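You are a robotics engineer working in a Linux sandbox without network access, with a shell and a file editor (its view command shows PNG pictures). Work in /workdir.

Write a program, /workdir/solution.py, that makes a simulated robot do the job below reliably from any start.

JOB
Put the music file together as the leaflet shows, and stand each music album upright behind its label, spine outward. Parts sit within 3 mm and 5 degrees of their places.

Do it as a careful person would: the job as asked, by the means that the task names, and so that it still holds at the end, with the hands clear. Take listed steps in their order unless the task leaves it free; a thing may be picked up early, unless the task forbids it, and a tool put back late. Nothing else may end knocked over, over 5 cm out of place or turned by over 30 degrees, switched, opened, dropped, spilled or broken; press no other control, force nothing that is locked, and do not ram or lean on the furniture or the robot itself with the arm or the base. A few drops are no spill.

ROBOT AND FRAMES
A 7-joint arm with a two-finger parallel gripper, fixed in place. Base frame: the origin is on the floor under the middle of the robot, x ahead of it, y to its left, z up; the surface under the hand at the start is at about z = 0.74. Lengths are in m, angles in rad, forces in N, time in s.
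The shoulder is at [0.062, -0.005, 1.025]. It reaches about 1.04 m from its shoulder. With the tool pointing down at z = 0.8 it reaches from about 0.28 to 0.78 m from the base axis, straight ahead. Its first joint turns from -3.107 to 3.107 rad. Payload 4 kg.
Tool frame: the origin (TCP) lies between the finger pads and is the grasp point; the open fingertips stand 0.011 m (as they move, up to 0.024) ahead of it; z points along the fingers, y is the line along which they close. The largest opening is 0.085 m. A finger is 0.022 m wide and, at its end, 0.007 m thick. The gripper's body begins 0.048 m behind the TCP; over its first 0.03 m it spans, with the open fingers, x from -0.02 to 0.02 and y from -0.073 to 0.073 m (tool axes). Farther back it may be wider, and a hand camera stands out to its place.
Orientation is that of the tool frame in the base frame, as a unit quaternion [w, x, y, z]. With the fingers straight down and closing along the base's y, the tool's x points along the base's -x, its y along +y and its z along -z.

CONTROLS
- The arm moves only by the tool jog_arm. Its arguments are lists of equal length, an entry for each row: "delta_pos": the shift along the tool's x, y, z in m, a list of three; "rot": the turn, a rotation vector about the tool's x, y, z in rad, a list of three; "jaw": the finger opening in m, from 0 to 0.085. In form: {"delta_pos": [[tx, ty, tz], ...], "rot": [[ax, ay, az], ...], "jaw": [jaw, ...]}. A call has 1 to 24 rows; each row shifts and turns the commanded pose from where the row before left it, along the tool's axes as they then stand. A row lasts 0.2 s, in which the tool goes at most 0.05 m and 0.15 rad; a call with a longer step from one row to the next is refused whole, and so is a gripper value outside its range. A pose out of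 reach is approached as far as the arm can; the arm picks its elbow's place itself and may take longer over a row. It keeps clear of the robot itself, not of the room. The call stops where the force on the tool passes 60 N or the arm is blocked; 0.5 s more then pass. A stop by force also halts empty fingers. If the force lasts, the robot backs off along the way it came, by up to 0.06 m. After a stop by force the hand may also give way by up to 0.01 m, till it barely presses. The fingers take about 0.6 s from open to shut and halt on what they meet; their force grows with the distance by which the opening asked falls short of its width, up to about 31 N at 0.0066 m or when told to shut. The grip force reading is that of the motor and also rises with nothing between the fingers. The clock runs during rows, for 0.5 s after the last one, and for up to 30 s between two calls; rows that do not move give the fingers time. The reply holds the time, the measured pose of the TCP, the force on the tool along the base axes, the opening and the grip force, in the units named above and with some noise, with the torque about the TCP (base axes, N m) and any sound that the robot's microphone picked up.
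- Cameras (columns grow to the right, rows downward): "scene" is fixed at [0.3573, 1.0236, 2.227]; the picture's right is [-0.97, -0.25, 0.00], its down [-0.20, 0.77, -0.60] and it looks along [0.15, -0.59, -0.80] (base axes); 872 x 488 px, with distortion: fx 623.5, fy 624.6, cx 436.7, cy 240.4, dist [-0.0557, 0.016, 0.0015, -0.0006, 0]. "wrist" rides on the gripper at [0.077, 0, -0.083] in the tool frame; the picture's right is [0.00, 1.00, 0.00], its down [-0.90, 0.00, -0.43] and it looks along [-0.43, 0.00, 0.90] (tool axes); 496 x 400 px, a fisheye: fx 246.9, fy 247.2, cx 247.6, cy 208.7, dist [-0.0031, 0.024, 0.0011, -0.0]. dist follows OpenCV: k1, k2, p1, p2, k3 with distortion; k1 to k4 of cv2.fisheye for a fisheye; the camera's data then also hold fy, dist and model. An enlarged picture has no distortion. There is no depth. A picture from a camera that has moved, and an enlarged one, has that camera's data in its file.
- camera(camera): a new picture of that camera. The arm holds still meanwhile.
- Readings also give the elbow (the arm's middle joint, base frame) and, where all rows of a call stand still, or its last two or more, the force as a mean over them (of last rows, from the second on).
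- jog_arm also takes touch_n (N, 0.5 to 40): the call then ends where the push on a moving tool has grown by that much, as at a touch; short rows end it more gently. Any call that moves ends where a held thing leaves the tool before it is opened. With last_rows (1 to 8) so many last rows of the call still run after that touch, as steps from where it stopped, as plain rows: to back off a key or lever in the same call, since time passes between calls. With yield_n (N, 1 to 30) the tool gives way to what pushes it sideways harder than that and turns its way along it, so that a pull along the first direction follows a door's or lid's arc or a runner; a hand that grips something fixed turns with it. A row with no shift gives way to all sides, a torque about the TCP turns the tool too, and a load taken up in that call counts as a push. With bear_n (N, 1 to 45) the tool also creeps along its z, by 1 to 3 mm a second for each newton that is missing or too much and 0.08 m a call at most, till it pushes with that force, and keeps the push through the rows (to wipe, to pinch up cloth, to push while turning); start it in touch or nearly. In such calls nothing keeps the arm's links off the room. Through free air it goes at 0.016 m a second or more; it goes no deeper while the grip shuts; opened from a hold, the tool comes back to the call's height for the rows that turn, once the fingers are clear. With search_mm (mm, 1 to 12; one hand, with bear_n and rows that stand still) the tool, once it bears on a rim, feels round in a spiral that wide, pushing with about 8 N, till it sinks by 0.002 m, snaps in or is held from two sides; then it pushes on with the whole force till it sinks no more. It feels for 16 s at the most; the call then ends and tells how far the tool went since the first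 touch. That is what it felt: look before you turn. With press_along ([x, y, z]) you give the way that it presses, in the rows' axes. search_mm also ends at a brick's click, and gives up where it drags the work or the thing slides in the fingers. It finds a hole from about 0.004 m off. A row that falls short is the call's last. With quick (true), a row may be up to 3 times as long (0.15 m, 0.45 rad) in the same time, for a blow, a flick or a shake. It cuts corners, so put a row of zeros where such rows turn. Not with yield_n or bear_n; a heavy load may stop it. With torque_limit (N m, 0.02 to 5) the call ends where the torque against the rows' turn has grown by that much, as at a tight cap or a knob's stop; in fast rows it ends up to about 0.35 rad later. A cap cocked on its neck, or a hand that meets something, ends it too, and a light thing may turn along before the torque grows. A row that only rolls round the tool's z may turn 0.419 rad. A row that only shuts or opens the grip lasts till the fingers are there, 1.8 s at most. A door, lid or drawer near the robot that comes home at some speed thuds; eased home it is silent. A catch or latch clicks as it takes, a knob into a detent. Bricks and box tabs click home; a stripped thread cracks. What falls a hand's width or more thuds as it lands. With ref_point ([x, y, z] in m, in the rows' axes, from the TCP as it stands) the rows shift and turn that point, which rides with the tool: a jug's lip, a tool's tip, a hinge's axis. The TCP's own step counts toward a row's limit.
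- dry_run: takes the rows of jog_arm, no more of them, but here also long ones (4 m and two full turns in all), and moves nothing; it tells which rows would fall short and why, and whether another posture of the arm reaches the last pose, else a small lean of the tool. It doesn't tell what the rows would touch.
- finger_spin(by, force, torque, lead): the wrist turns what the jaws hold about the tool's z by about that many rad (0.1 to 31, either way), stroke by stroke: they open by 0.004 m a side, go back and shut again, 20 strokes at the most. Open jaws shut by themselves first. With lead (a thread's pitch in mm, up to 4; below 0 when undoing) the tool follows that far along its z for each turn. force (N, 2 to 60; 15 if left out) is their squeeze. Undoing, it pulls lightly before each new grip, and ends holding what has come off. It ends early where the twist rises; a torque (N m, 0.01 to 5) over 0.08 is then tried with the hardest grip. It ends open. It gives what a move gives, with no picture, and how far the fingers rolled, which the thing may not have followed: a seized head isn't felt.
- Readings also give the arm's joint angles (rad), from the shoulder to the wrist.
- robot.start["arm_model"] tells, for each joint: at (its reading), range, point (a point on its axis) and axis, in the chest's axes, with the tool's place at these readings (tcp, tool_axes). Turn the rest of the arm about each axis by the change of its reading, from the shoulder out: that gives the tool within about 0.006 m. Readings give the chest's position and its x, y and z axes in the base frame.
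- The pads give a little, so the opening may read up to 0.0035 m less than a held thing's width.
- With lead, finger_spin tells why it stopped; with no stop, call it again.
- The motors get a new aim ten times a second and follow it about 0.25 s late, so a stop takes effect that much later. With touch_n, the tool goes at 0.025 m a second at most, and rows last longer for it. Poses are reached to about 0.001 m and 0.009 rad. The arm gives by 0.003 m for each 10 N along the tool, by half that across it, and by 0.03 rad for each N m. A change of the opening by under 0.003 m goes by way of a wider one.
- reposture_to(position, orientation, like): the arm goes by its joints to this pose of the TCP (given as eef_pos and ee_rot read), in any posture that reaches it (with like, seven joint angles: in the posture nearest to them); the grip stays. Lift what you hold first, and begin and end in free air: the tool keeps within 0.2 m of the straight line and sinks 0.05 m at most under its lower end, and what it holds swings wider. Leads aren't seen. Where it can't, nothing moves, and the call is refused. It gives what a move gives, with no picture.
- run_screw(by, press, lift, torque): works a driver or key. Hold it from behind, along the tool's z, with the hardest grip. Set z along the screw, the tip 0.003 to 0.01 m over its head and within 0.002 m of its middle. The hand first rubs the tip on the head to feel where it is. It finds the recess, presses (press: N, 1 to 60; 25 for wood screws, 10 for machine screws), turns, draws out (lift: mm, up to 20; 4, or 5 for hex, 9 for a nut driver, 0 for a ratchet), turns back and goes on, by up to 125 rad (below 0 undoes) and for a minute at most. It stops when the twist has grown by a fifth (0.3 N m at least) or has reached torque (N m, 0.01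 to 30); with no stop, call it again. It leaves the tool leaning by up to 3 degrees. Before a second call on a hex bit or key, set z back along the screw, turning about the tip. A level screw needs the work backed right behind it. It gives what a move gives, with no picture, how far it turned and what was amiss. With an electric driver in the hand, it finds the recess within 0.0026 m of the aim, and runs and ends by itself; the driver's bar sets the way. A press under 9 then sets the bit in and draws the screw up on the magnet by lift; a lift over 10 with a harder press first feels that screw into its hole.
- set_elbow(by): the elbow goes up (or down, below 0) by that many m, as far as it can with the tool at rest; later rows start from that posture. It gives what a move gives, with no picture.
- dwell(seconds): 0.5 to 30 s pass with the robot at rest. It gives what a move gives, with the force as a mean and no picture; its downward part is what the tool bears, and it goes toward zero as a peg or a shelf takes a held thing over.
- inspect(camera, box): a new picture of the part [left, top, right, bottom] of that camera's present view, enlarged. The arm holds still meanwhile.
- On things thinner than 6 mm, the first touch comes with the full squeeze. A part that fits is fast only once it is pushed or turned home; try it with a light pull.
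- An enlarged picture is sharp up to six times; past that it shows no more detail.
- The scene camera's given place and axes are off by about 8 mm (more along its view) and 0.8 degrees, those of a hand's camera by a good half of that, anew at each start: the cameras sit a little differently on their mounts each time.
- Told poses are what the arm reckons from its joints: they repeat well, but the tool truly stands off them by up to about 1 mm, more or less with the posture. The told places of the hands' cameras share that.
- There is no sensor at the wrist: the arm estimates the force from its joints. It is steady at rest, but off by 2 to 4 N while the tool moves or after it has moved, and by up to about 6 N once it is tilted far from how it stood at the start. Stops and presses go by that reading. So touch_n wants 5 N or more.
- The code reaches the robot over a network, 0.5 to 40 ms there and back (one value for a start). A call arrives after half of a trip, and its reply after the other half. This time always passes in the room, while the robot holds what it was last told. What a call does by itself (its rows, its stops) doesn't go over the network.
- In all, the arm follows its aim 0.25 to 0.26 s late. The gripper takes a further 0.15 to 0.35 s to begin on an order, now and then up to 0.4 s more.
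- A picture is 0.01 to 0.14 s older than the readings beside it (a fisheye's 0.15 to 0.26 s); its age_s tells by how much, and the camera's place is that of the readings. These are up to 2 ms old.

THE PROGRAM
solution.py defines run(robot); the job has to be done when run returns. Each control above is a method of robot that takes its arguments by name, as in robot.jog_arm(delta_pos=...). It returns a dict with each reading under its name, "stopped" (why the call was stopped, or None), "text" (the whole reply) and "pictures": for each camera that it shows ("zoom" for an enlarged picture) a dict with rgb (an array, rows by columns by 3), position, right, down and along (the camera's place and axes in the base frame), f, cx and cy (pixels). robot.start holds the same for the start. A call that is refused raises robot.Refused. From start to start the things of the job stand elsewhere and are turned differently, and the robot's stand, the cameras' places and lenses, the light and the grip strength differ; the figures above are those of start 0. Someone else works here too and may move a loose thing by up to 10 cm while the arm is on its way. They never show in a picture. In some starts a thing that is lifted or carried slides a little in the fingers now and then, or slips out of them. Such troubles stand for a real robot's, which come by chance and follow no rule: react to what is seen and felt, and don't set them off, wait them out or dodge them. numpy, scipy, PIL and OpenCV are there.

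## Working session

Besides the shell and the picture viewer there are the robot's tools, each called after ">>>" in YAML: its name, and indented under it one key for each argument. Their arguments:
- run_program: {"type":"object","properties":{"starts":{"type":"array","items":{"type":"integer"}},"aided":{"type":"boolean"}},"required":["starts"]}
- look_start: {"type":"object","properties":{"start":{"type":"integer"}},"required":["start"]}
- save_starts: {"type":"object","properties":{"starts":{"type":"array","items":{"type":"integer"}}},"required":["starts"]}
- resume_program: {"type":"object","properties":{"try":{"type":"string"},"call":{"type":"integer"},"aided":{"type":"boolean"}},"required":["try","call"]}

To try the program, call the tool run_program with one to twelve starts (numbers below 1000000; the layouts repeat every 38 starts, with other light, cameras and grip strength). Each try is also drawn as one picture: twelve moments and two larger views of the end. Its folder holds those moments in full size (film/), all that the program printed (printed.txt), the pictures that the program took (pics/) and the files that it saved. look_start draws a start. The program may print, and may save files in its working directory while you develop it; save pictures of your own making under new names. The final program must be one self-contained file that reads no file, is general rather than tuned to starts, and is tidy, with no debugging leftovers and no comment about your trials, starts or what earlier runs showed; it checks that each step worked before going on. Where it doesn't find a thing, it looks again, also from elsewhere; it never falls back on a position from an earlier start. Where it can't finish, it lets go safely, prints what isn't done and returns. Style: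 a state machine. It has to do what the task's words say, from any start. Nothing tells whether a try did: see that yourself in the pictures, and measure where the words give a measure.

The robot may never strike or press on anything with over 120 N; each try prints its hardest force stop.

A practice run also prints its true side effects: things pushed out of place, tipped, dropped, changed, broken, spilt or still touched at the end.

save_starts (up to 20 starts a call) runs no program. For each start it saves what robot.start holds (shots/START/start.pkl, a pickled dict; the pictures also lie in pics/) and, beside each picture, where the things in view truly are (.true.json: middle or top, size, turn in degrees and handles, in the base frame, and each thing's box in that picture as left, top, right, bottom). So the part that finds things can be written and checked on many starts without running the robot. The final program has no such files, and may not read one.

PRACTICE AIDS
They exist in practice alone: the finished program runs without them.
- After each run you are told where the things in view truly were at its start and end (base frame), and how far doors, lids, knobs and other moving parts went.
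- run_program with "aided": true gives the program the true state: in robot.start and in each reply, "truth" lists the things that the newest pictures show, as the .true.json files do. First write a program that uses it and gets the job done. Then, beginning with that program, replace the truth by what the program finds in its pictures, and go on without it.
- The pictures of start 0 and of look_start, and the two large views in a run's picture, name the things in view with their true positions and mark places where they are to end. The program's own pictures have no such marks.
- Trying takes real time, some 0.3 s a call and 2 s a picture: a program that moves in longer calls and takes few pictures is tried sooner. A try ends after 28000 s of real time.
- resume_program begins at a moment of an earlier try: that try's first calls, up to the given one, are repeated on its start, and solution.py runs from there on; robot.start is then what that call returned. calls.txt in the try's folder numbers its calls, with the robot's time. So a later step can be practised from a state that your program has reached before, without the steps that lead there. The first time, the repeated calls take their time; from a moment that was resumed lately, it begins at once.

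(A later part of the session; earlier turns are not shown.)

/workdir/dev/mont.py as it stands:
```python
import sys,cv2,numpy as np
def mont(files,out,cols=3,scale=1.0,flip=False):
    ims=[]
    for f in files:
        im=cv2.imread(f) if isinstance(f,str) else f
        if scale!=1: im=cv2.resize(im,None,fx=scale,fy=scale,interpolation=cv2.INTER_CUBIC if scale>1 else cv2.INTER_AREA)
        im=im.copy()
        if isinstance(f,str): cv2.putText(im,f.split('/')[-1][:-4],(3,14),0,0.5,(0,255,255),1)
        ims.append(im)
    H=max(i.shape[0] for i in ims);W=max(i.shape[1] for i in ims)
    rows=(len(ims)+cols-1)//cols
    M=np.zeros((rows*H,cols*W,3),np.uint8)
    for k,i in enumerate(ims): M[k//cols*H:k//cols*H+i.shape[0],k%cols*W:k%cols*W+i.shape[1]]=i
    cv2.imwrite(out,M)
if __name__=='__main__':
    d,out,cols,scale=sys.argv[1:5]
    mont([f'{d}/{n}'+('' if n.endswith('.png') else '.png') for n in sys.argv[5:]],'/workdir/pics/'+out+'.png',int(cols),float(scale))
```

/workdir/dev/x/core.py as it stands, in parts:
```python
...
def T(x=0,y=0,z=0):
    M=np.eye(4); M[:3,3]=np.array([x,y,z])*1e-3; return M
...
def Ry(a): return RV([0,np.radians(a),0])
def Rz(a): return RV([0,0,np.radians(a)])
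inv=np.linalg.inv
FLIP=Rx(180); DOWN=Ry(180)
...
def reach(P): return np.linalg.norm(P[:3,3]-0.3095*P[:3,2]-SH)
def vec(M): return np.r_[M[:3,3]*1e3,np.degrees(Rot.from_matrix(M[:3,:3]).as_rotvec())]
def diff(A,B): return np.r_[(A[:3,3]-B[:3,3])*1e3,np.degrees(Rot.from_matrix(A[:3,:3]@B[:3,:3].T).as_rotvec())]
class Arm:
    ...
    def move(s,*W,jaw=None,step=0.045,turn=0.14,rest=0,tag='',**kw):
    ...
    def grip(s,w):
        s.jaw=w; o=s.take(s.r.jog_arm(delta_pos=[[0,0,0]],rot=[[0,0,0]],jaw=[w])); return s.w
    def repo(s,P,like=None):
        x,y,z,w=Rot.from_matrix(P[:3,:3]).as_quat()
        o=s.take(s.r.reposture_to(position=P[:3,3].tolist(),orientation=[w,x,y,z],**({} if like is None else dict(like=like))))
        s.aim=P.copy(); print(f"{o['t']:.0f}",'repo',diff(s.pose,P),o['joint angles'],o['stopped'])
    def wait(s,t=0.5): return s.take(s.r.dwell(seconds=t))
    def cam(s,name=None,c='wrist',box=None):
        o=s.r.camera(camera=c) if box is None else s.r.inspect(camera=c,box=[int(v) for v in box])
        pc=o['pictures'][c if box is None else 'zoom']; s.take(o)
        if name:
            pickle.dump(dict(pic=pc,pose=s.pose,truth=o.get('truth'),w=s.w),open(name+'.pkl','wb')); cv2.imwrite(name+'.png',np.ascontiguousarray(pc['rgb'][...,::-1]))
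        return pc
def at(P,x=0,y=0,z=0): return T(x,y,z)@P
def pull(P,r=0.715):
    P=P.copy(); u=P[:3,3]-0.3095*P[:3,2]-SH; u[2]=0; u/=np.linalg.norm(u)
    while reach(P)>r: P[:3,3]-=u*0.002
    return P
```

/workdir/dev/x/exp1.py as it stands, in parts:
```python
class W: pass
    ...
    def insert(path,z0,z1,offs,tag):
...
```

```bash
cd /workdir; for s in 9 19; do echo == $s; grep -v "MOVED" runs/014_start$s/printed.txt | grep -E "SLID|grip|album|ALBUM|STOP" | cut -c1-150 | head -32; done; for s in 3 7 31; do echo == $s; grep -E "SLID" runs/014_start$s/printed.txt | cut -c1-100|head -8; done; grep -h "MOVED" runs/014_start*/printed.txt | grep -E "block|strip|board" | head
```

```text
== 9
16.4 grip mirror panel 0.0041 21.8
   SLID 22.8 [-1.39  0.36  3.46] -90.0 0 w 0.0041
90.1 grip file divider 0.0041 21.8
145.8 grip file divider 0.0041 21.2
203.3 grip file divider 0.0041 21.3
259.5 grip file divider 0.0041 21.5
319.1 grip file label 0.0029 19.6
   SLID 328.1 [0.53 0.6  2.6 ] -90.0 0 w 0.0029
355.2 grip file label 0.0029 20.2
   SLID 378.5 [1.   0.11 2.3 ] -90.0 0 w 0.0029
391.3 grip file label 0.0029 19.8
429.8 grip file label 0.0029 19.8
469.5 grip file label 0.0029 19.9
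511.0 grip music album 0.0139 24.7
551.4 grip music album 0.0139 24.5
   SLID 553.6 [5.17 0.8  0.1 ] 90.0 87 w 0.0139
   SLID 555.8 [ 3.72 -0.82  3.57] 90.0 30 w 0.0139
   SLID 563.0 [-2.72 -1.57 -0.53] -90.0 3 w 0.0139
   SLID 563.9 [ 9.47  1.07 -1.65] -90.0 11 w 0.0139
   SLID 566.5 [ 3.04 -0.51 -0.84] -90.0 12 w 0.0139
   SLID 567.6 [ 5.54  0.39 -1.19] -90.0 16 w 0.0139
   SLID 568.7 [ 6.51 -0.02 -1.44] -90.0 20 w 0.0139
   SLID 569.8 [ 4.97 -0.31 -2.47] -90.0 23 w 0.0139
   SLID 571.0 [ 5.06  0.62 -2.77] -90.0 27 w 0.0139
   SLID 572.1 [ 4.11  0.29 -2.47] -90.0 30 w 0.0139
   SLID 573.2 [ 4.76 -0.17 -2.86] -90.0 33 w 0.0139
   SLID 574.3 [ 3.59  0.09 -2.6 ] -90.0 35 w 0.0139
   SLID 575.4 [ 3.87 -0.14 -2.14] -90.0 38 w 0.0139
   SLID 576.5 [ 2.57 -0.28 -3.08] -90.0 41 w 0.0139
   SLID 577.7 [ 4.28  0.52 -3.45] -90.0 43 w 0.0139
   SLID 578.8 [ 2.45 -0.64 -2.67] -90.0 46 w 0.0139
   SLID 579.9 [ 3.82 -0.01 -4.89] -90.0 50 w 0.0139
== 19
15.9 grip mirror panel 0.0041 25.4
86.2 grip file divider 0.0041 25.6
142.8 grip file divider 0.0041 25.5
200.7 grip file divider 0.0041 25.7
265.3 grip file divider 0.0041 25.9
322.0 grip file label 0.0027 23.6
359.2 grip file label 0.0027 24.2
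395.8 grip file label 0.0027 24.2
437.0 grip file label 0.0027 23.8
476.4 grip file label 0.0027 23.6
523.9 grip music album 0.0139 28.9
   SLID 536.1 [0.03 0.53 6.3 ] 90.0 90 w 0.0139
558.4 grip music album 0.0139 29.5
   SLID 560.7 [3.63 0.8  0.26] 90.0 87 w 0.0139
   SLID 563.0 [ 2.52 -0.84 -0.15] 90.0 32 w 0.0139
   SLID 572.6 [ 7.07  0.25 -0.41] -90.0 9 w 0.0139
   SLID 575.2 [ 2.53 -0.1  -0.76] -90.0 11 w 0.0139
   SLID 576.3 [ 6.68  0.59 -2.56] -90.0 15 w 0.0139
   SLID 577.4 [ 6.03 -0.11 -1.26] -90.0 18 w 0.0139
   SLID 578.6 [ 4.74 -0.52 -2.16] -90.0 22 w 0.0139
   SLID 579.7 [ 5.17  0.51 -1.7 ] -90.0 25 w 0.0139
   SLID 580.8 [ 4.24 -0.87 -2.96] -90.0 28 w 0.0139
   SLID 582.0 [ 4.35  0.45 -2.29] -90.0 31 w 0.0139
   SLID 583.1 [ 3.5  -0.61 -1.79] -90.0 34 w 0.0139
   SLID 584.2 [ 3.97  0.49 -3.67] -90.0 37 w 0.0139
   SLID 585.3 [ 3.39 -0.21 -2.  ] -90.0 39 w 0.0139
   SLID 586.5 [ 3.53 -0.18 -2.88] -90.0 42 w 0.0139
   SLID 587.6 [ 2.87  0.06 -2.99] -90.0 45 w 0.0139
   SLID 588.7 [ 4.96  0.79 -5.92] -90.0 50 w 0.0139
   SLID 589.9 [ 4.28 -0.42 -5.3 ] -90.0 53 w 0.0139
   album True 18.0:-0.6/-2.4
   SLID 592.5 [ 1.33  0.29 -2.37] -90.0 55 w 0.0139
== 3
   SLID 34.0 [2.24 1.23 0.23] 90.0 6 w 0.0041
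   SLID 521.5 [-1.43  2.17 -0.3 ] 90.0 90 w 0.0139
   SLID 618.0 [-1.73  1.93  0.5 ] 90.0 90 w 0.0139
   SLID 751.0 [-1.58 -1.99 -0.1 ] -89.0 0 w 0.0139
   SLID 787.5 [-1.13  2.37 -0.1 ] 90.0 90 w 0.0139
== 7
== 31
```

```bash
cd /workdir/runs; python3 - <<'E'
import sys; sys.path.insert(0,'../dev')
from mont import mont
mont(['014_start1/fail.png','014_start4/p1.png','014_start4/p2.png','014_start4/p3.png','014_start9/a04.png','014_start9/a05.png','014_start3/a35.png','014_start14/a02.png'],'../pics/m0.png',4,0.8)
E
```

```text
(no output)
```

View /workdir/pics/m0.png

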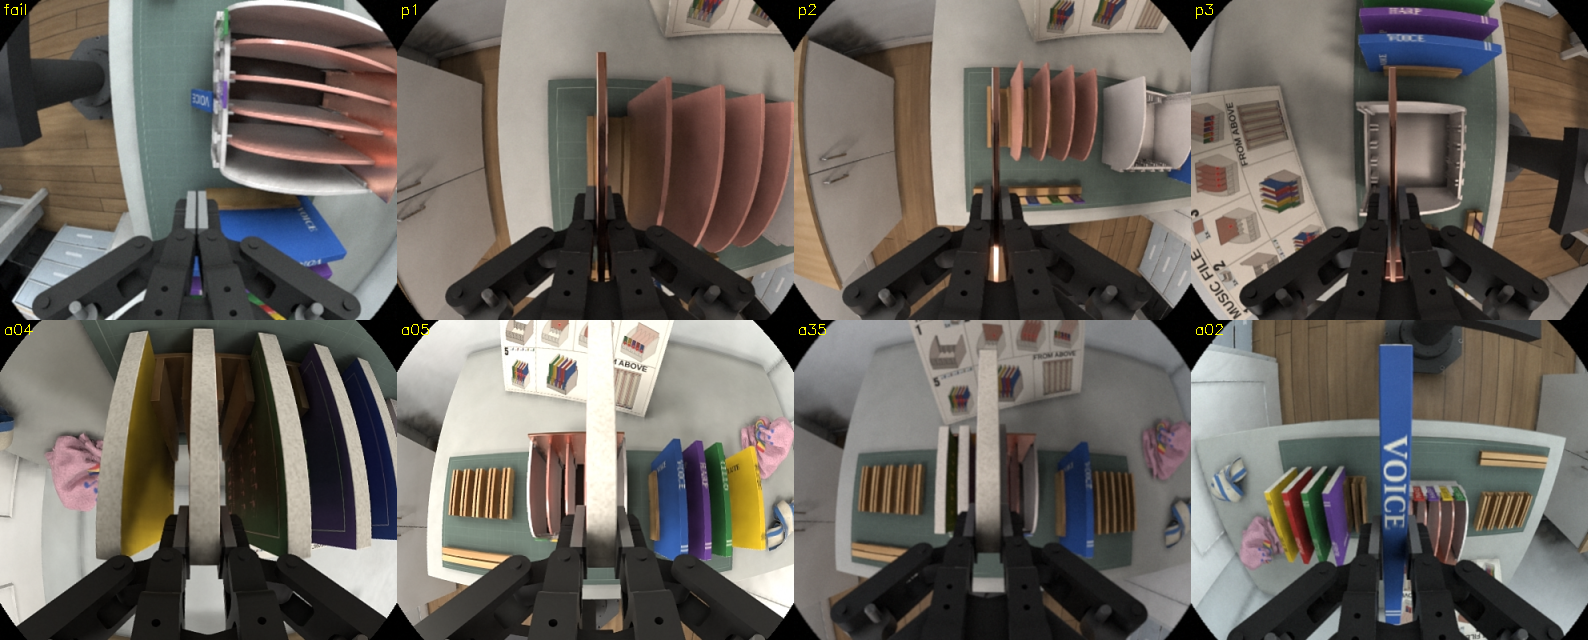

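```bash
cd /workdir; cat >> dev/x/core.py <<'E'
import builtins
LOG=[]
def print(*a):
    with open('log.txt','a') as f: builtins.print(*a,file=f)
CAM=np.eye(4); CAM[:3,3]=[0.077,0,-0.083]; CAM[:3,2]=[-0.431,0,0.902]; CAM[:3,0]=[0,1,0]; CAM[:3,1]=np.cross(CAM[:3,2],CAM[:3,0])
def fbox(a,P,size,name,margin=10):
    h=np.array(size)/2e3; X=np.array([[sx*h[0],sy*h[1],sz,1] for sx in(-1,1) for sy in(-1,1) for sz in(0,2*h[2])])
    d=(inv(a.pose@CAM)@P@X.T)[:3].T; r=np.hypot(d[:,0],d[:,1]); uv=d[:,:2]/r[:,None]*np.arctan2(r,d[:,2])[:,None]*247+[247.6,208.7]
    lo=np.maximum(uv.min(0)-margin,0); hi=np.minimum(uv.max(0)+margin,[496,400]); s=min(300,max(90,(hi-lo).max()))/2
    c=np.clip((lo+hi)/2,s,np.array([496,400])-s)
    return a.cam(name,box=[c[0]-s,c[1]-s,c[0]+s,c[1]+s])
E
cat > dev/x/exp3.py <<'E'
class W: pass
class Quit(Exception): pass
class Lost(Exception): pass
def run(robot):
    try: run_(robot)
    except Quit: print('gave up'); builtins.print('gave up')
def run_(robot):
    a=Arm(robot); w=W(); w.things=[]; w.held=None; a.verbose=False
    def hook(o):
        TT=o.get('truth') or []
        for name in set(t['name'] for t in TT):
            A=[t for t in TT if t['name']==name]; L=[u for u in w.things if u['name']==name]
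            n={'file divider':4,'file label':5,'music album':5}.get(name,1)
            pos=lambda u:(a.pose@w.hc)[:3] if u is w.held else np.array(u['centre'])
            pairs=sorted(((np.linalg.norm(pos(u)-t['centre']),i,j) for i,t in enumerate(A) for j,u in enumerate(L)))
            ui=set();uj=set()
            for d,i,j in pairs:
                if i in ui or j in uj or (len(L)<n and d>0.01): continue
                ui.add(i);uj.add(j);t,u=A[i],L[j]
                if u is not w.held and (d>0.0018 or abs(t['yaw']-u['yaw'])>1.5 or abs(t['tilt']-u['tilt'])>1.5): print('   MOVED',o['t'],name,u['centre'],'->',t['centre'],t['yaw'],t['tilt'])
                u.update(t)
                if u is w.held and d>0.0025:
                    h=inv(a.pose)@np.r_[t['centre'],1]; print('   SLID',o['t'],name,round(o['t']-w.t0,1),(h-w.hc)[:3]*1e3,t['yaw'],t['tilt'],'w',a.w); w.hc=h
            for i,t in enumerate(A):
                if i not in ui: w.things.append(dict(t))
        if 'heard' in o.get('text',''): print('   TEXT',o['t'],[l for l in o['text'].split('\n') if 'heard' in l])
    a.hook=hook; hook(robot.start)
    def get(n): return [u for u in w.things if u['name']==n]
    def hold(u):
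        g=a.grip(0); w.held=u; w.t0=a.o['t']; w.h0=w.hc=inv(a.pose)@np.r_[u['centre'],1]; print(a.o['t'],'grip',u['name'],g,a.o['grip_force'])
        if g<0.001: quit()
    def slid(G): return G@T(*((w.h0-w.hc)[:3]*[1e3,0,1e3]))
    def quit(): a.cam('fail'); a.cam('fails','scene'); raise Quit
    def go(*P,**kw):
        if not a.move(*P,**kw):
            if w.held is not None and a.w<0.001: print('LOST',w.held); w.held=None; a.wait(); raise Lost
            quit()
    pan=get('mirror panel')[0]; F0=T(pan['centre'][0]*1e3-11,pan['centre'][1]*1e3-338,747)
    def FILE():
        f=get('music file')
        if not f: return F0
        f=f[0]; return T(f['centre'][0]*1e3,f['centre'][1]*1e3,747)@Rz(f['yaw']+90)
    def rel(u): return (inv(FILE())@np.r_[u['centre'],1])[:3]*1e3,u['yaw'],u['tilt']
    def look(name,P=None,size=None):
        a.wait()
        if P is None: a.cam(name)
        else: fbox(a,P,size,name)
    def hand(name): a.cam(name,box=[128,20,368,260])
    def lower(path,z0,z1,dirn,tag,step=2,thr=3):
        log=[]; go(path(z0+3),path(z0),step=0.02,rest=3); f0=a.F.copy(); e0=diff(a.pose,path(z0))[2]; z=z0; ok=True; n=0
        def sig(): 
            v=(a.F[2]-f0[2],diff(a.pose,path(z))[2]-e0); log.append('%.1f:%.1f/%.1f'%(z,*v)); return v[0]
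        while z>z1 and ok:
            z=max(z1,z-step); go(path(z),rest=2)
            if sig()>thr:
                if dirn is None: ok=False; break
                for amp in (1.5,2.5,3.5):
                    d=dirn*amp; P=path(z); n+=1
                    go(at(P,*d),at(P,*d),at(P,*-d),at(P,*-d),P,step=0.0013,rest=2); log.append('S%.1f'%amp)
                    if sig()<thr: break
                else: ok=False
                if n>6: ok=False
        print('  ',tag,ok,' '.join(log)); return ok
    def back(P,r=0.72):
        while reach(P)>r: P=at(P,x=-2)
        return P
    def pick(u,frame,G,size,name,jaw,high,lift=22):
        for n in range(3):
            P=frame(); go(back(at(P@G,z=high)),jaw=jaw,tag='over'); look(name+'0',P,size); P=frame()
            go(back(at(P@G,z=55)),P@G,step=0.02,tag='at'); hold(u); g=inv(P)@a.pose; g[1,3]=0; g[:3,:3]=G[:3,:3]; hand(name+'1')
            try: go(at(P@G,z=lift),step=0.015,tag='lift')
            except Lost: continue
            hand(name+'2')
            if np.linalg.norm(w.h0-w.hc)<0.008: return P,g
            print('REGRIP'); go(at(P@G,z=lift-1-min(lift,np.linalg.norm(w.h0-w.hc)*1e3))) if False else None
            w.held=None; a.grip(jaw); name+='r'
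        quit()
    def lostpics(name):
        go(at(a.aim,z=60)); go(FILE()@T(-120,50,350)@Ry(-20)@FLIP,jaw=0.085); look(name); a.cam(name+'s','scene')
    a.repo(T(450,0,1130)@Ry(-20)@FLIP,[0,0.3,0,1.4,0,1.2,0])
    for k,y in enumerate((0,-220,220)): go(T(480,y,1130)@Ry(-20)@FLIP); look(f's{k}')
    go(FILE()@T(20,0,300)@Ry(-75)@FLIP); look('leaf')
    for k,(x,y,z,yaw,t) in enumerate([(-60,0,290,0,20),(-20,0,220,0,10),(-40,0,240,70,15),(-40,0,240,-70,15),(-150,0,260,0,40)]):
        go(FILE()@Rz(yaw)@T(x,y,z)@Ry(-t)@FLIP); look(f'c{k}',FILE(),(180,166,140))
    FS=(180,166,140)
    flat=lambda u:(lambda:T(*np.array(u['centre'][:2])*1e3,753))
    # panel
    P,G=pick(pan,flat(pan),T(0,0,128)@Ry(-15)@FLIP,(155,20,160),'p',0.024,120)
    go(back(at(P@G,z=50)),back(at(P@G,x=-70,z=175)),tag='lift2')
    s=90 if FILE()[1,3]>=0 else -90
    def ppath(z,u,th,dx=0):
        lean=0
        while True:
            Q=F@T(82.8+dx,0,137)@Ry(-lean)@Rz(s)@T(u,0,z-137)@Ry(th)@T(-77.5,0,0)@g
            if reach(Q)<0.727: return Q
            lean+=0.25
    F=FILE(); g=slid(G); go(ppath(180,77.5,0,-40),tag='carry'); g=slid(G)
    go(ppath(155,75.5,5.5,-15),tag='hover'); look('p3',F,FS); hand('p4'); F=FILE(); X=F[:3,0]; g=slid(G)
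    go(ppath(150,75.5,5.5))
    if not lower(lambda z:ppath(z,75.5,5.5),140,130,X,'panel A'): quit()
    go(ppath(130,78,5.5),ppath(133,78.5,3.5),step=0.002,rest=2)
    if not lower(lambda z:ppath(z,78.5,3.5),133,121,X,'panel B'): quit()
    go(ppath(122,77.5,0),step=0.002,turn=0.02); g=slid(G)
    lower(lambda z:ppath(z,77.5,0),119,24,None,'panel down',step=25,thr=8); lower(lambda z:ppath(z,77.5,0),21,6,None,'panel seat',thr=5); w.held=None
    a.grip(0.02); go(pull(at(a.aim,z=62),0.728),tag='up'); print('PANEL',rel(pan))
    go(FILE()@T(-60,0,300)@Ry(-20)@FLIP); look('p5',F,(180,166,175))
    # dividers
    for k,d in enumerate(sorted(get('file divider'),key=lambda d:d['centre'][1])):
      try:
        P,G=pick(d,flat(d),T(5,0,112)@Ry(-20)@FLIP,(157,20,125),f'd{k}',0.02,130)
        go(at(P@G,x=-5,z=50),back(at(P@G,x=-30,z=165)),tag='lift2')
        y=-48+32*k
        def dpath(z,u,th): return F@T(u,y,z)@Ry(-th)@T(78.5,0,0)@g
        F=FILE(); g=slid(G); go(dpath(171,-105,0),tag='carry'); g=slid(G); go(dpath(110,-85,8),tag='hover'); look(f'd{k}3',F,FS); hand(f'd{k}4'); F=FILE(); Y=F[:3,1]; g=slid(G)
        go(dpath(100,-82,8),dpath(93,-75.5,8),step=0.02)
        if not lower(lambda z:dpath(z,-75.5,8),89,77,Y,'div A'): quit()
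        go(dpath(72,-77,0),step=0.002,turn=0.03); g=slid(G)
        if not lower(lambda z:dpath(z,-77,0),64,52,Y,'div B'): quit()
        g=slid(G); lower(lambda z:dpath(z,-77,0),21,6,None,'div seat',thr=5); w.held=None
        a.grip(0.014); go(at(a.aim,x=-40,z=130),tag='up') if False else go(at(a.aim,z=45),at(a.aim,x=-50,z=150)); look(f'd{k}5',F,(180,166,175)); print('DIV',rel(d))
      except Lost: lostpics(f'd{k}L'); raise Quit
    # labels
    L=sorted(get('file label'),key=lambda d:d['centre'][1])
    for k,(i,y) in enumerate([(0,0),(1,64),(2,-64),(3,-32),(4,32)]):
      try:
        d=L[i]; G=T(0,0,58)@Rz(90)@FLIP
        go(at(flat(d)()@G,z=190),jaw=0.02)
        for n in range(3):
            P=flat(d)(); go(at(P@G,z=70),jaw=0.02); look(f'l{k}0',P,(20,60,62)); P=flat(d)()
            go(P@G,step=0.02,tag='at'); hold(d); G=inv(P)@a.pose; G=T(0,G[1,3]*1e3,G[2,3]*1e3)@Rz(90)@FLIP; a.cam(f'l{k}1',box=[198,160,298,260])
            try: go(at(P@G,z=12),step=0.015,tag='lift')
            except Lost: continue
            a.cam(f'l{k}2',box=[198,160,298,260])
            if np.linalg.norm(w.h0-w.hc)<0.005: break
            print('REGRIP'); w.held=None; a.grip(0.02)
        def lpath(z,dx=0): return F@T(-84.3+dx,y,z)@g
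        F=FILE(); g=slid(G); go(at(P@G,z=125),lpath(131,-25),tag='carry'); g=slid(G); go(lpath(95,-8),tag='hover'); look(f'l{k}3',F@T(-80,y,50),(50,110,40)); a.cam(f'l{k}4',box=[198,160,298,260]); F=FILE(); g=slid(G)
        go(lpath(84,-3),lpath(83.5,0),step=0.004)
        if not lower(lambda z:lpath(min(z,83.5)),83,72,F[:3,1],'label'): quit()
        g=slid(G); go(lpath(max(48,89+24-g[2,3]*1e3),-0.7),step=0.01); w.held=None
        a.grip(0.011); go(at(a.aim,z=90),tag='up'); print('LABEL',rel(d)); look(f'l{k}5',F@T(-80,y,50),(50,110,60))
      except Lost: lostpics(f'l{k}L')
    # albums
    go(FILE()@T(-100,-100,380)@Ry(-20)@FLIP); look('a')
    L=sorted(get('music album'),key=lambda d:d['centre'][1]); YS=dict(zip(map(id,L),[32,-32,64,0,-64])); free=[]
    for k,d in enumerate(L):
      try:
        if k in (0,3): a.repo(T(450,-150,1200)@Ry(-20)@FLIP,[-0.32,0.2,0,1.3,0,1.2,0.32])
        P=flat(d)(); t0=0
        while reach(P@T(0,0,134+55)@Ry(-t0)@FLIP)>0.72: t0+=1
        go(back(P@T(0,0,330)@Ry(-t0)@FLIP),jaw=0.03)
        P,G=pick(d,flat(d),T(0,0,134)@Ry(-t0)@FLIP,(210,30,148),f'a{k}',0.028,130)
        free.append(P@T(-30,0,0)); GA=inv(T(0,0,74)@Ry(90)@T(0,0,-105))@G
        ok=[S for S in free if min(reach(at(S@GA,z=z)) for z in (0,60,110))>0.30]
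        S=ok[-1] if ok else free[0]; own=S is free[-1]
        H=T(0,0,0); H[:3,3]=[max(0.56,(S@GA)[0,3]),S[1,3],1.02]
        go(at(P@G,z=55),tag='lift')
        if not own: go(back(at(P@G,z=175)),back(at(H,z=45)@Ry(-t0)@FLIP),tag='shift')
        a.verbose=True
        go(back(H@Ry(-t0)@FLIP),H@Ry(-45-t0)@FLIP,H@Ry(-90-t0)@FLIP,tag='pitch'); go(at(S@GA,z=110),at(S@GA,z=75),tag='over slot'); a.verbose=False
        hand(f'a{k}3'); a.cam(f'a{k}3s','scene') if k==0 else None
        g=slid(GA)
        if not lower(lambda z:at(S@GA,z=z),69,33,S[:3,1],'slot',step=4,thr=4): quit()
        lower(lambda z:at(S@GA,z=z),24,-8,None,'slot seat',step=3,thr=7); w.held=None
        a.grip(0.028); Q=a.aim@T(0,0,-35); a.verbose=True; go(Q,at(Q,z=200),tag='off'); print('STOOD',d['centre'],d['yaw'],d['tilt'],vec(S)[:3])
        G=T(0,0,200)@Ry(-20)@FLIP; go(back(at(S@G,x=-30,z=120)),tag='to top'); a.verbose=False
        P,G=pick(d,flat(d),G,(148,30,210),f'b{k}',0.04,110)
        go(back(at(P@G,z=55)),back(at(P@G,x=-40,z=250)),tag='lift2')
        y=YS[id(d)]
        def apath(z): return F@T(1.4,y,z)@g
        F=FILE(); g=slid(G); go(back(apath(256)),tag='carry'); go(apath(160),tag='hover'); look(f'b{k}3',F,FS); hand(f'b{k}4'); F=FILE(); g=slid(G)
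        if not lower(apath,145,27,None,'album',step=15,thr=4): quit()
        g=slid(G); lower(apath,21,4,None,'album seat',thr=4); w.held=None
        a.grip(0.019); go(at(a.aim,z=45),step=0.015); go(back(at(a.aim,x=-40,z=80)),tag='off'); print('ALBUM',rel(d)); look(f'b{k}5',F,(180,166,222))
      except Lost: lostpics(f'a{k}L'); raise Quit
    for u in w.things: print(u['name'],*rel(u))
    builtins.print('done')
E
cat dev/x/core.py dev/x/exp3.py > solution.py
```

```text
(no output)
```

>>> run_program:
  starts: [19,14,3]
  aided: true

```text
start 19: the program ran to its end; ended at 21 s after 13 calls; force stops 0; side effects: none; picture: runs/015_start19/film.png
truly, at the start (base frame, m): mirror panel middle [0.535, 0.388, 0.833], turned 0.0 degrees; file divider middle [0.535, 0.348, 0.815], turned -90.0 degrees; file divider middle [0.535, 0.308, 0.815], turned -90.0 degrees; file divider middle [0.535, 0.268, 0.815], turned -90.0 degrees; file divider middle [0.535, 0.228, 0.815], turned -90.0 degrees; file label middle [0.37, 0.262, 0.784], turned -90.0 degrees; music album middle [0.505, -0.215, 0.827], turned -90.0 degrees; file label middle [0.37, 0.406, 0.784], turned -90.0 degrees; music album middle [0.505, -0.307, 0.827], turned -90.0 degrees; file label middle [0.37, 0.214, 0.784], turned -90.0 degrees; music album middle [0.505, -0.169, 0.827], turned -90.0 degrees; file label middle [0.37, 0.358, 0.784], turned -90.0 degrees; music album middle [0.505, -0.261, 0.827], turned -90.0 degrees; file label middle [0.37, 0.31, 0.784], turned -90.0 degrees; music album middle [0.505, -0.123, 0.827], turned -90.0 degrees; label strip middle [0.37, 0.31, 0.757], turned 0.0 degrees
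truly, at the end (base frame, m): mirror panel middle [0.535, 0.388, 0.833], turned 0.0 degrees; file divider middle [0.535, 0.348, 0.815], turned -90.0 degrees; file divider middle [0.535, 0.308, 0.815], turned -90.0 degrees; file divider middle [0.535, 0.268, 0.815], turned -90.0 degrees; file divider middle [0.535, 0.228, 0.815], turned -90.0 degrees; file label middle [0.37, 0.262, 0.784], turned -90.0 degrees; music album middle [0.505, -0.215, 0.827], turned -90.0 degrees; file label middle [0.37, 0.406, 0.784], turned -90.0 degrees; music album middle [0.505, -0.307, 0.827], turned -90.0 degrees; file label middle [0.37, 0.214, 0.784], turned -90.0 degrees; music album middle [0.505, -0.169, 0.827], turned -90.0 degrees; file label middle [0.37, 0.358, 0.784], turned -90.0 degrees; music album middle [0.505, -0.261, 0.827], turned -90.0 degrees; file label middle [0.37, 0.31, 0.784], turned -90.0 degrees; music album middle [0.505, -0.123, 0.827], turned -90.0 degrees; music file middle [0.524, 0.05, 0.818], turned -90.0 degrees
gave up

start 14: the program ran to its end; ended at 39 s after 25 calls; force stops 0; side effects: none; picture: runs/015_start14/film.png
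truly, at the start (base frame, m): mirror panel middle [0.685, 0.238, 0.833], turned 0.0 degrees; file divider middle [0.685, 0.198, 0.815], turned -90.0 degrees; file divider middle [0.685, 0.158, 0.815], turned -90.0 degrees; file divider middle [0.685, 0.118, 0.815], turned -90.0 degrees; file divider middle [0.685, 0.078, 0.815], turned -90.0 degrees; file label middle [0.52, 0.112, 0.784], turned -90.0 degrees; music album middle [0.655, -0.365, 0.827], turned -90.0 degrees; file label middle [0.52, 0.256, 0.784], turned -90.0 degrees; music album middle [0.655, -0.457, 0.827], turned -90.0 degrees; file label middle [0.52, 0.064, 0.784], turned -90.0 degrees; music album middle [0.655, -0.319, 0.827], turned -90.0 degrees; file label middle [0.52, 0.208, 0.784], turned -90.0 degrees; music album middle [0.655, -0.411, 0.827], turned -90.0 degrees; file label middle [0.52, 0.16, 0.784], turned -90.0 degrees; music album middle [0.655, -0.273, 0.827], turned -90.0 degrees; music file middle [0.674, -0.1, 0.818], turned -90.0 degrees
truly, at the end (base frame, m): mirror panel middle [0.685, 0.238, 0.833], turned 0.0 degrees; file divider middle [0.685, 0.198, 0.815], turned -90.0 degrees; file divider middle [0.685, 0.158, 0.815], turned -90.0 degrees; file divider middle [0.685, 0.118, 0.815], turned -90.0 degrees; file divider middle [0.685, 0.078, 0.815], turned -90.0 degrees; file label middle [0.52, 0.112, 0.784], turned -90.0 degrees; music album middle [0.655, -0.365, 0.827], turned -90.0 degrees; file label middle [0.52, 0.256, 0.784], turned -90.0 degrees; music album middle [0.655, -0.457, 0.827], turned -90.0 degrees; file label middle [0.52, 0.064, 0.784], turned -90.0 degrees; music album middle [0.655, -0.319, 0.827], turned -90.0 degrees; file label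 middle [0.52, 0.208, 0.784], turned -90.0 degrees; music album middle [0.655, -0.411, 0.827], turned -90.0 degrees; file label middle [0.52, 0.16, 0.784], turned -90.0 degrees; music album middle [0.655, -0.273, 0.827], turned -90.0 degrees; music file middle [0.674, -0.1, 0.818], turned -90.0 degrees
gave up

start 3: the program ran to its end; ended at 707 s after 615 calls; force stops 0; side effects: score purple is still touched; picture: runs/015_start3/film.png
truly, at the start (base frame, m): mirror panel middle [0.585, 0.438, 0.833], turned 0.0 degrees; file divider middle [0.585, 0.398, 0.815], turned -90.0 degrees; file divider middle [0.585, 0.358, 0.815], turned -90.0 degrees; file divider middle [0.585, 0.318, 0.815], turned -90.0 degrees; file divider middle [0.585, 0.278, 0.815], turned -90.0 degrees; file label middle [0.42, 0.312, 0.784], turned -90.0 degrees; music album middle [0.555, -0.165, 0.827], turned -90.0 degrees; file label middle [0.42, 0.456, 0.784], turned -90.0 degrees; music album middle [0.555, -0.257, 0.827], turned -90.0 degrees; file label middle [0.42, 0.264, 0.784], turned -90.0 degrees; music album middle [0.555, -0.119, 0.827], turned -90.0 degrees; file label middle [0.42, 0.408, 0.784], turned -90.0 degrees; music album middle [0.555, -0.211, 0.827], turned -90.0 degrees; file label middle [0.42, 0.36, 0.784], turned -90.0 degrees; music album middle [0.555, -0.073, 0.827], turned -90.0 degrees; book block middle [0.555, -0.165, 0.772], turned -90.0 degrees
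truly, at the end (base frame, m): mirror panel middle [0.658, 0.101, 0.839], turned 90.0 degrees; file divider middle [0.578, 0.149, 0.821], turned -90.0 degrees; file divider middle [0.577, 0.117, 0.821], turned -90.0 degrees; file divider middle [0.577, 0.085, 0.821], turned -90.0 degrees; file divider middle [0.577, 0.053, 0.821], turned -90.0 degrees; file label middle [0.49, 0.165, 0.826], turned -90.0 degrees; music album middle [0.576, 0.166, 0.864], turned -90.0 degrees; file label middle [0.49, 0.133, 0.826], turned -91.0 degrees; music album middle [0.576, 0.134, 0.864], turned -90.0 degrees; file label middle [0.49, 0.101, 0.826], turned -91.0 degrees; music album middle [0.545, -0.257, 0.978], turned -90.0 degrees; file label middle [0.49, 0.069, 0.826], turned -90.0 degrees; music album middle [0.575, 0.07, 0.864], turned -90.0 degrees; file label middle [0.49, 0.037, 0.826], turned -91.0 degrees; music album middle [0.555, -0.073, 0.827], turned -90.0 degrees; book block middle [0.555, -0.165, 0.772], turned -90.0 degrees
gave up
```

```bash
cd /workdir; for s in 19 14 3; do echo == $s; grep -vE "True|grip| seat |repo" runs/015_start$s/log.txt | cut -c1-190 | head -42; done
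```

```text
== 19
21  [ 544.   50. 1047.] err [-5.7  14.    7.    0.    4.79  0.  ] F [-2.  -2.   0.6] w 0.0853 j [-0.25  0.2  -0.65  2.53  2.59  0.87 -2.78] r 0.217
gave up
== 14
38  [660. -62. 987.] err [  0.08 -14.39   0.6    0.05   0.    26.55] F [ 0.  -1.4 -1.5] w 0.0853 j [ 0.52  1.28  2.02  1.26  1.71 -1.82 -3.05] r 0.628
gave up
== 3
   MOVED 49.4 mirror panel [0.585, 0.438, 0.833] -> [0.585, 0.44, 0.833] 0.0 0
   SLID 56.6 mirror panel 7.2 [1.91 1.56 0.65] 90.0 5 w 0.0041
PANEL (array([83.,  1., 92.]), 90.0, 0)
   MOVED 103.4 file divider [0.585, 0.278, 0.815] -> [0.585, 0.28, 0.815] -90.0 0
DIV (array([  3., -47.,  74.]), -90.0, 0)
DIV (array([  3., -15.,  74.]), -90.0, 0)
DIV (array([ 2., 16., 74.]), -90.0, 0)
DIV (array([ 3., 48., 74.]), -90.0, 0)
   MOVED 307.4 file label [0.491, 0.101, 0.834] -> [0.49, 0.101, 0.826] -91.0 0
LABEL (array([-85.,   0.,  79.]), -91.0, 0)
   MOVED 332.6 file label [0.49, 0.165, 0.834] -> [0.49, 0.165, 0.826] -90.0 0
LABEL (array([-85.,  64.,  79.]), -90.0, 0)
   MOVED 361.0 file label [0.49, 0.037, 0.833] -> [0.49, 0.037, 0.826] -91.0 0
LABEL (array([-85., -64.,  79.]), -91.0, 0)
   MOVED 388.4 file label [0.49, 0.068, 0.833] -> [0.49, 0.069, 0.826] -90.0 0
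LABEL (array([-85., -32.,  79.]), -90.0, 0)
   MOVED 397.3 file label [0.418, 0.456, 0.784] -> [0.416, 0.456, 0.784] -90.0 0
   MOVED 414.1 file label [0.49, 0.132, 0.833] -> [0.49, 0.133, 0.826] -91.0 0
LABEL (array([-85.,  32.,  79.]), -91.0, 0)
438 pitch [ 560. -257. 1020.] err [ 0.   -0.3   0.9   0.    0.32  0.  ] F [ 2.4  0.2 -4.5] w 0.0139 j [-1.74  1.69 -1.61  2.26 -0.14 -0.53  1.79] r 0.315
439 over slot [ 465. -257.  933.] err [-0.5  -0.1   0.1   0.08 -0.   -0.08] F [ 2.7 -1.5 -3.7] w 0.0139 j [-2.08  1.9  -1.38  2.36  0.05 -0.31  1.89] r 0.284
467 off [ 430. -257. 1052.] err [-0.4 -0.4 -0.1  0.  -0.   0. ] F [ 3.9 -1.2 -0.6] w 0.0283 j [-2.15  1.55 -1.62  2.43 -0.11 -0.28  1.63] r 0.260
STOOD [0.525, -0.257, 0.858] -90.0 0 [ 525. -257.  753.]
470 to top [ 495. -257. 1073.] err [-0.7  -0.6   0.1   0.02 -0.04 -0.11] F [ 0.6  0.1 -2.6] w 0.0283 j [-1.22  0.36 -0.78  1.5   0.09  1.07  0.47] r 0.534
ALBUM (array([  1.,  33., 117.]), -90.0, 0)
525 pitch [ 560. -257. 1020.] err [-0.3  -0.5   0.   -0.08  0.16 -0.08] F [ 4.9 -0.9 -3.6] w 0.0139 j [-1.69  1.25 -1.2   2.26  0.67 -0.68  0.75] r 0.315
526 over slot [ 465. -257.  933.] err [ 0.3  -0.5   0.4  -0.    0.08 -0.16] F [ 4.7 -2.2 -3.3] w 0.0139 j [-1.96  1.51 -1.03  2.36  1.02 -0.61  0.81] r 0.284
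554 off [ 430. -257. 1052.] err [0.1  0.   0.6  0.16 0.24 0.  ] F [ 2.4 -2.3 -1.5] w 0.0283 j [-2.14  1.21 -1.32  2.43  0.99 -0.48  0.47] r 0.260
STOOD [0.526, -0.257, 0.858] -90.0 0 [ 525. -257.  753.]
557 to top [ 495. -257. 1073.] err [ 0.   -1.    0.2  -0.13 -0.04  0.09] F [ 1.4 -1.2 -0.4] w 0.0283 j [-1.45  0.58 -1.33  1.49  0.52  1.16  0.14] r 0.534
ALBUM (array([ -0., -31., 117.]), -90.0, 0)
607 pitch [ 560. -257. 1020.] err [-0.3  -0.2   0.1  -0.08  0.32 -0.08] F [ 1.4  0.2 -5.4] w 0.0139 j [-1.58  1.05 -0.96  2.26  0.84 -0.87  0.44] r 0.315
608 over slot [ 465. -257.  933.] err [-0.2 -1.  -0.1  0.  -0.   0. ] F [ 2.6 -1.3 -5.8] w 0.0139 j [-1.8   1.3  -0.77  2.36  1.19 -0.92  0.56] r 0.284
636 off [ 430. -257. 1052.] err [-0.6  0.2  0.2  0.  -0.   0. ] F [ 3.3  1.3 -0.6] w 0.0283 j [-2.01  0.91 -0.96  2.44  1.25 -0.87  0.15] r 0.260
STOOD [0.525, -0.258, 0.858] -90.0 0 [ 525. -257.  753.]
640 to top [ 495. -257. 1073.] err [-0.2  -0.1   0.   -0.13  0.19  0.09] F [ 2.2 -2.5 -1.4] w 0.0283 j [-0.96  0.29 -0.4   1.51  3.06 -1.07 -2.52] r 0.534
ALBUM (array([  1.,  65., 117.]), -90.0, 0)
706 pitch [ 560. -257. 1020.] err [ 0.4  -0.1  -0.3  -0.08  0.32 -0.24] F [ 3.3 -1.6 -4.5] w 0.0139 j [-0.93  0.74  0.    2.29 -2.21  1.5   3.06] r 0.315
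707 over slot [ 464. -257.  933.] err [19.7   0.   46.1   0.08  0.32 -0.24] F [ 2.7 -0.6 -4.2] w 0.0139 j [-0.73  0.96  0.57  2.42 -2.04  2.05  3.06] r 0.284
gave up
```

```bash
cd /workdir; ls; ls dev dev/x; cat dev/x/core.py
```

```text
dev
pics
runs
shots
solution.py
start0
dev:
ba0.py
base.py
cal0.npy
kin.py
meas.pkl
measure.py
mont.py
ortho.py
x

dev/x:
core.py
exp1.py
exp2.py
exp3.py
import numpy as np, cv2, pickle
from scipy.spatial.transform import Rotation as Rot
np.set_printoptions(precision=2,suppress=True,linewidth=200)
def T(x=0,y=0,z=0):
    M=np.eye(4); M[:3,3]=np.array([x,y,z])*1e-3; return M
def RV(v):
    M=np.eye(4); M[:3,:3]=Rot.from_rotvec(v).as_matrix(); return M
def Rx(a): return RV([np.radians(a),0,0])
def Ry(a): return RV([0,np.radians(a),0])
def Rz(a): return RV([0,0,np.radians(a)])
inv=np.linalg.inv
FLIP=Rx(180); DOWN=Ry(180)
SH=np.array([0.062,-0.005,1.025])
def reach(P): return np.linalg.norm(P[:3,3]-0.3095*P[:3,2]-SH)
def vec(M): return np.r_[M[:3,3]*1e3,np.degrees(Rot.from_matrix(M[:3,:3]).as_rotvec())]
def diff(A,B): return np.r_[(A[:3,3]-B[:3,3])*1e3,np.degrees(Rot.from_matrix(A[:3,:3]@B[:3,:3].T).as_rotvec())]
class Arm:
    def __init__(s,robot):
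        s.r=robot; s.jaw=0.085; s.take(robot.start); s.aim=s.pose.copy(); s.hook=None; s.verbose=True
    def take(s,o):
        s.o=o
        if 'eef_pos' in o:
            q=o['ee_rot']; s.pose=np.eye(4); s.pose[:3,:3]=Rot.from_quat([q[1],q[2],q[3],q[0]]).as_matrix(); s.pose[:3,3]=o['eef_pos']
            s.F=np.array(o.get('mean force',o['contact_force'])); s.w=o['gripper_width']
        if getattr(s,'hook',None): s.hook(o)
        return o
    def move(s,*W,jaw=None,step=0.045,turn=0.14,rest=0,tag='',**kw):
        if jaw is not None: s.jaw=jaw
        P=[s.aim]
        for B in W:
            A=P[-1]; d=B[:3,3]-A[:3,3]; rv=Rot.from_matrix(A[:3,:3].T@B[:3,:3]).as_rotvec()
            n=int(max(1,np.ceil(np.linalg.norm(d)/step-1e-6),np.ceil(np.linalg.norm(rv)/turn-1e-6)))
            for i in range(1,n+1):
                M=A@RV(rv*i/n); M[:3,3]=A[:3,3]+d*i/n; P.append(M)
        P+=[P[-1]]*rest
        D=[inv(a)@b for a,b in zip(P,P[1:])]
        for i in range(0,len(D),24):
            C=D[i:i+24]
            o=s.take(s.r.jog_arm(delta_pos=[m[:3,3].tolist() for m in C],rot=[Rot.from_matrix(m[:3,:3]).as_rotvec().tolist() for m in C],jaw=[s.jaw]*len(C),**kw))
            s.aim=P[min(i+24,len(D))]
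            if o['stopped']: print('STOP',tag,o['stopped']); break
        e=diff(s.pose,P[-1])
        bad=bool(o['stopped']) or np.linalg.norm(e[:3])>8
        if bad: s.aim=s.pose.copy()
        if s.verbose or bad: print(f"{o['t']:.0f}",tag,np.round(P[-1][:3,3]*1e3),'err',e,'F',s.F,'w',s.w,'j',np.array(o['joint angles']),'r %.3f'%reach(P[-1]))
        return not bad
    def grip(s,w):
        s.jaw=w; o=s.take(s.r.jog_arm(delta_pos=[[0,0,0]],rot=[[0,0,0]],jaw=[w])); return s.w
    def repo(s,P,like=None):
        x,y,z,w=Rot.from_matrix(P[:3,:3]).as_quat()
        o=s.take(s.r.reposture_to(position=P[:3,3].tolist(),orientation=[w,x,y,z],**({} if like is None else dict(like=like))))
        s.aim=P.copy(); print(f"{o['t']:.0f}",'repo',diff(s.pose,P),o['joint angles'],o['stopped'])
    def wait(s,t=0.5): return s.take(s.r.dwell(seconds=t))
    def cam(s,name=None,c='wrist',box=None):
        o=s.r.camera(camera=c) if box is None else s.r.inspect(camera=c,box=[int(v) for v in box])
        pc=o['pictures'][c if box is None else 'zoom']; s.take(o)
        if name:
            pickle.dump(dict(pic=pc,pose=s.pose,truth=o.get('truth'),w=s.w),open(name+'.pkl','wb')); cv2.imwrite(name+'.png',np.ascontiguousarray(pc['rgb'][...,::-1]))
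        return pc
def at(P,x=0,y=0,z=0): return T(x,y,z)@P
def pull(P,r=0.715):
    P=P.copy(); u=P[:3,3]-0.3095*P[:3,2]-SH; u[2]=0; u/=np.linalg.norm(u)
    while reach(P)>r: P[:3,3]-=u*0.002
    return P
import builtins
LOG=[]
def print(*a):
    with open('log.txt','a') as f: builtins.print(*a,file=f)
CAM=np.eye(4); CAM[:3,3]=[0.077,0,-0.083]; CAM[:3,2]=[-0.431,0,0.902]; CAM[:3,0]=[0,1,0]; CAM[:3,1]=np.cross(CAM[:3,2],CAM[:3,0])
def fbox(a,P,size,name,margin=10):
    h=np.array(size)/2e3; X=np.array([[sx*h[0],sy*h[1],sz,1] for sx in(-1,1) for sy in(-1,1) for sz in(0,2*h[2])])
    d=(inv(a.pose@CAM)@P@X.T)[:3].T; r=np.hypot(d[:,0],d[:,1]); uv=d[:,:2]/r[:,None]*np.arctan2(r,d[:,2])[:,None]*247+[247.6,208.7]
    lo=np.maximum(uv.min(0)-margin,0); hi=np.minimum(uv.max(0)+margin,[496,400]); s=min(300,max(90,(hi-lo).max()))/2
    c=np.clip((lo+hi)/2,s,np.array([496,400])-s)
    return a.cam(name,box=[c[0]-s,c[1]-s,c[0]+s,c[1]+s])
```

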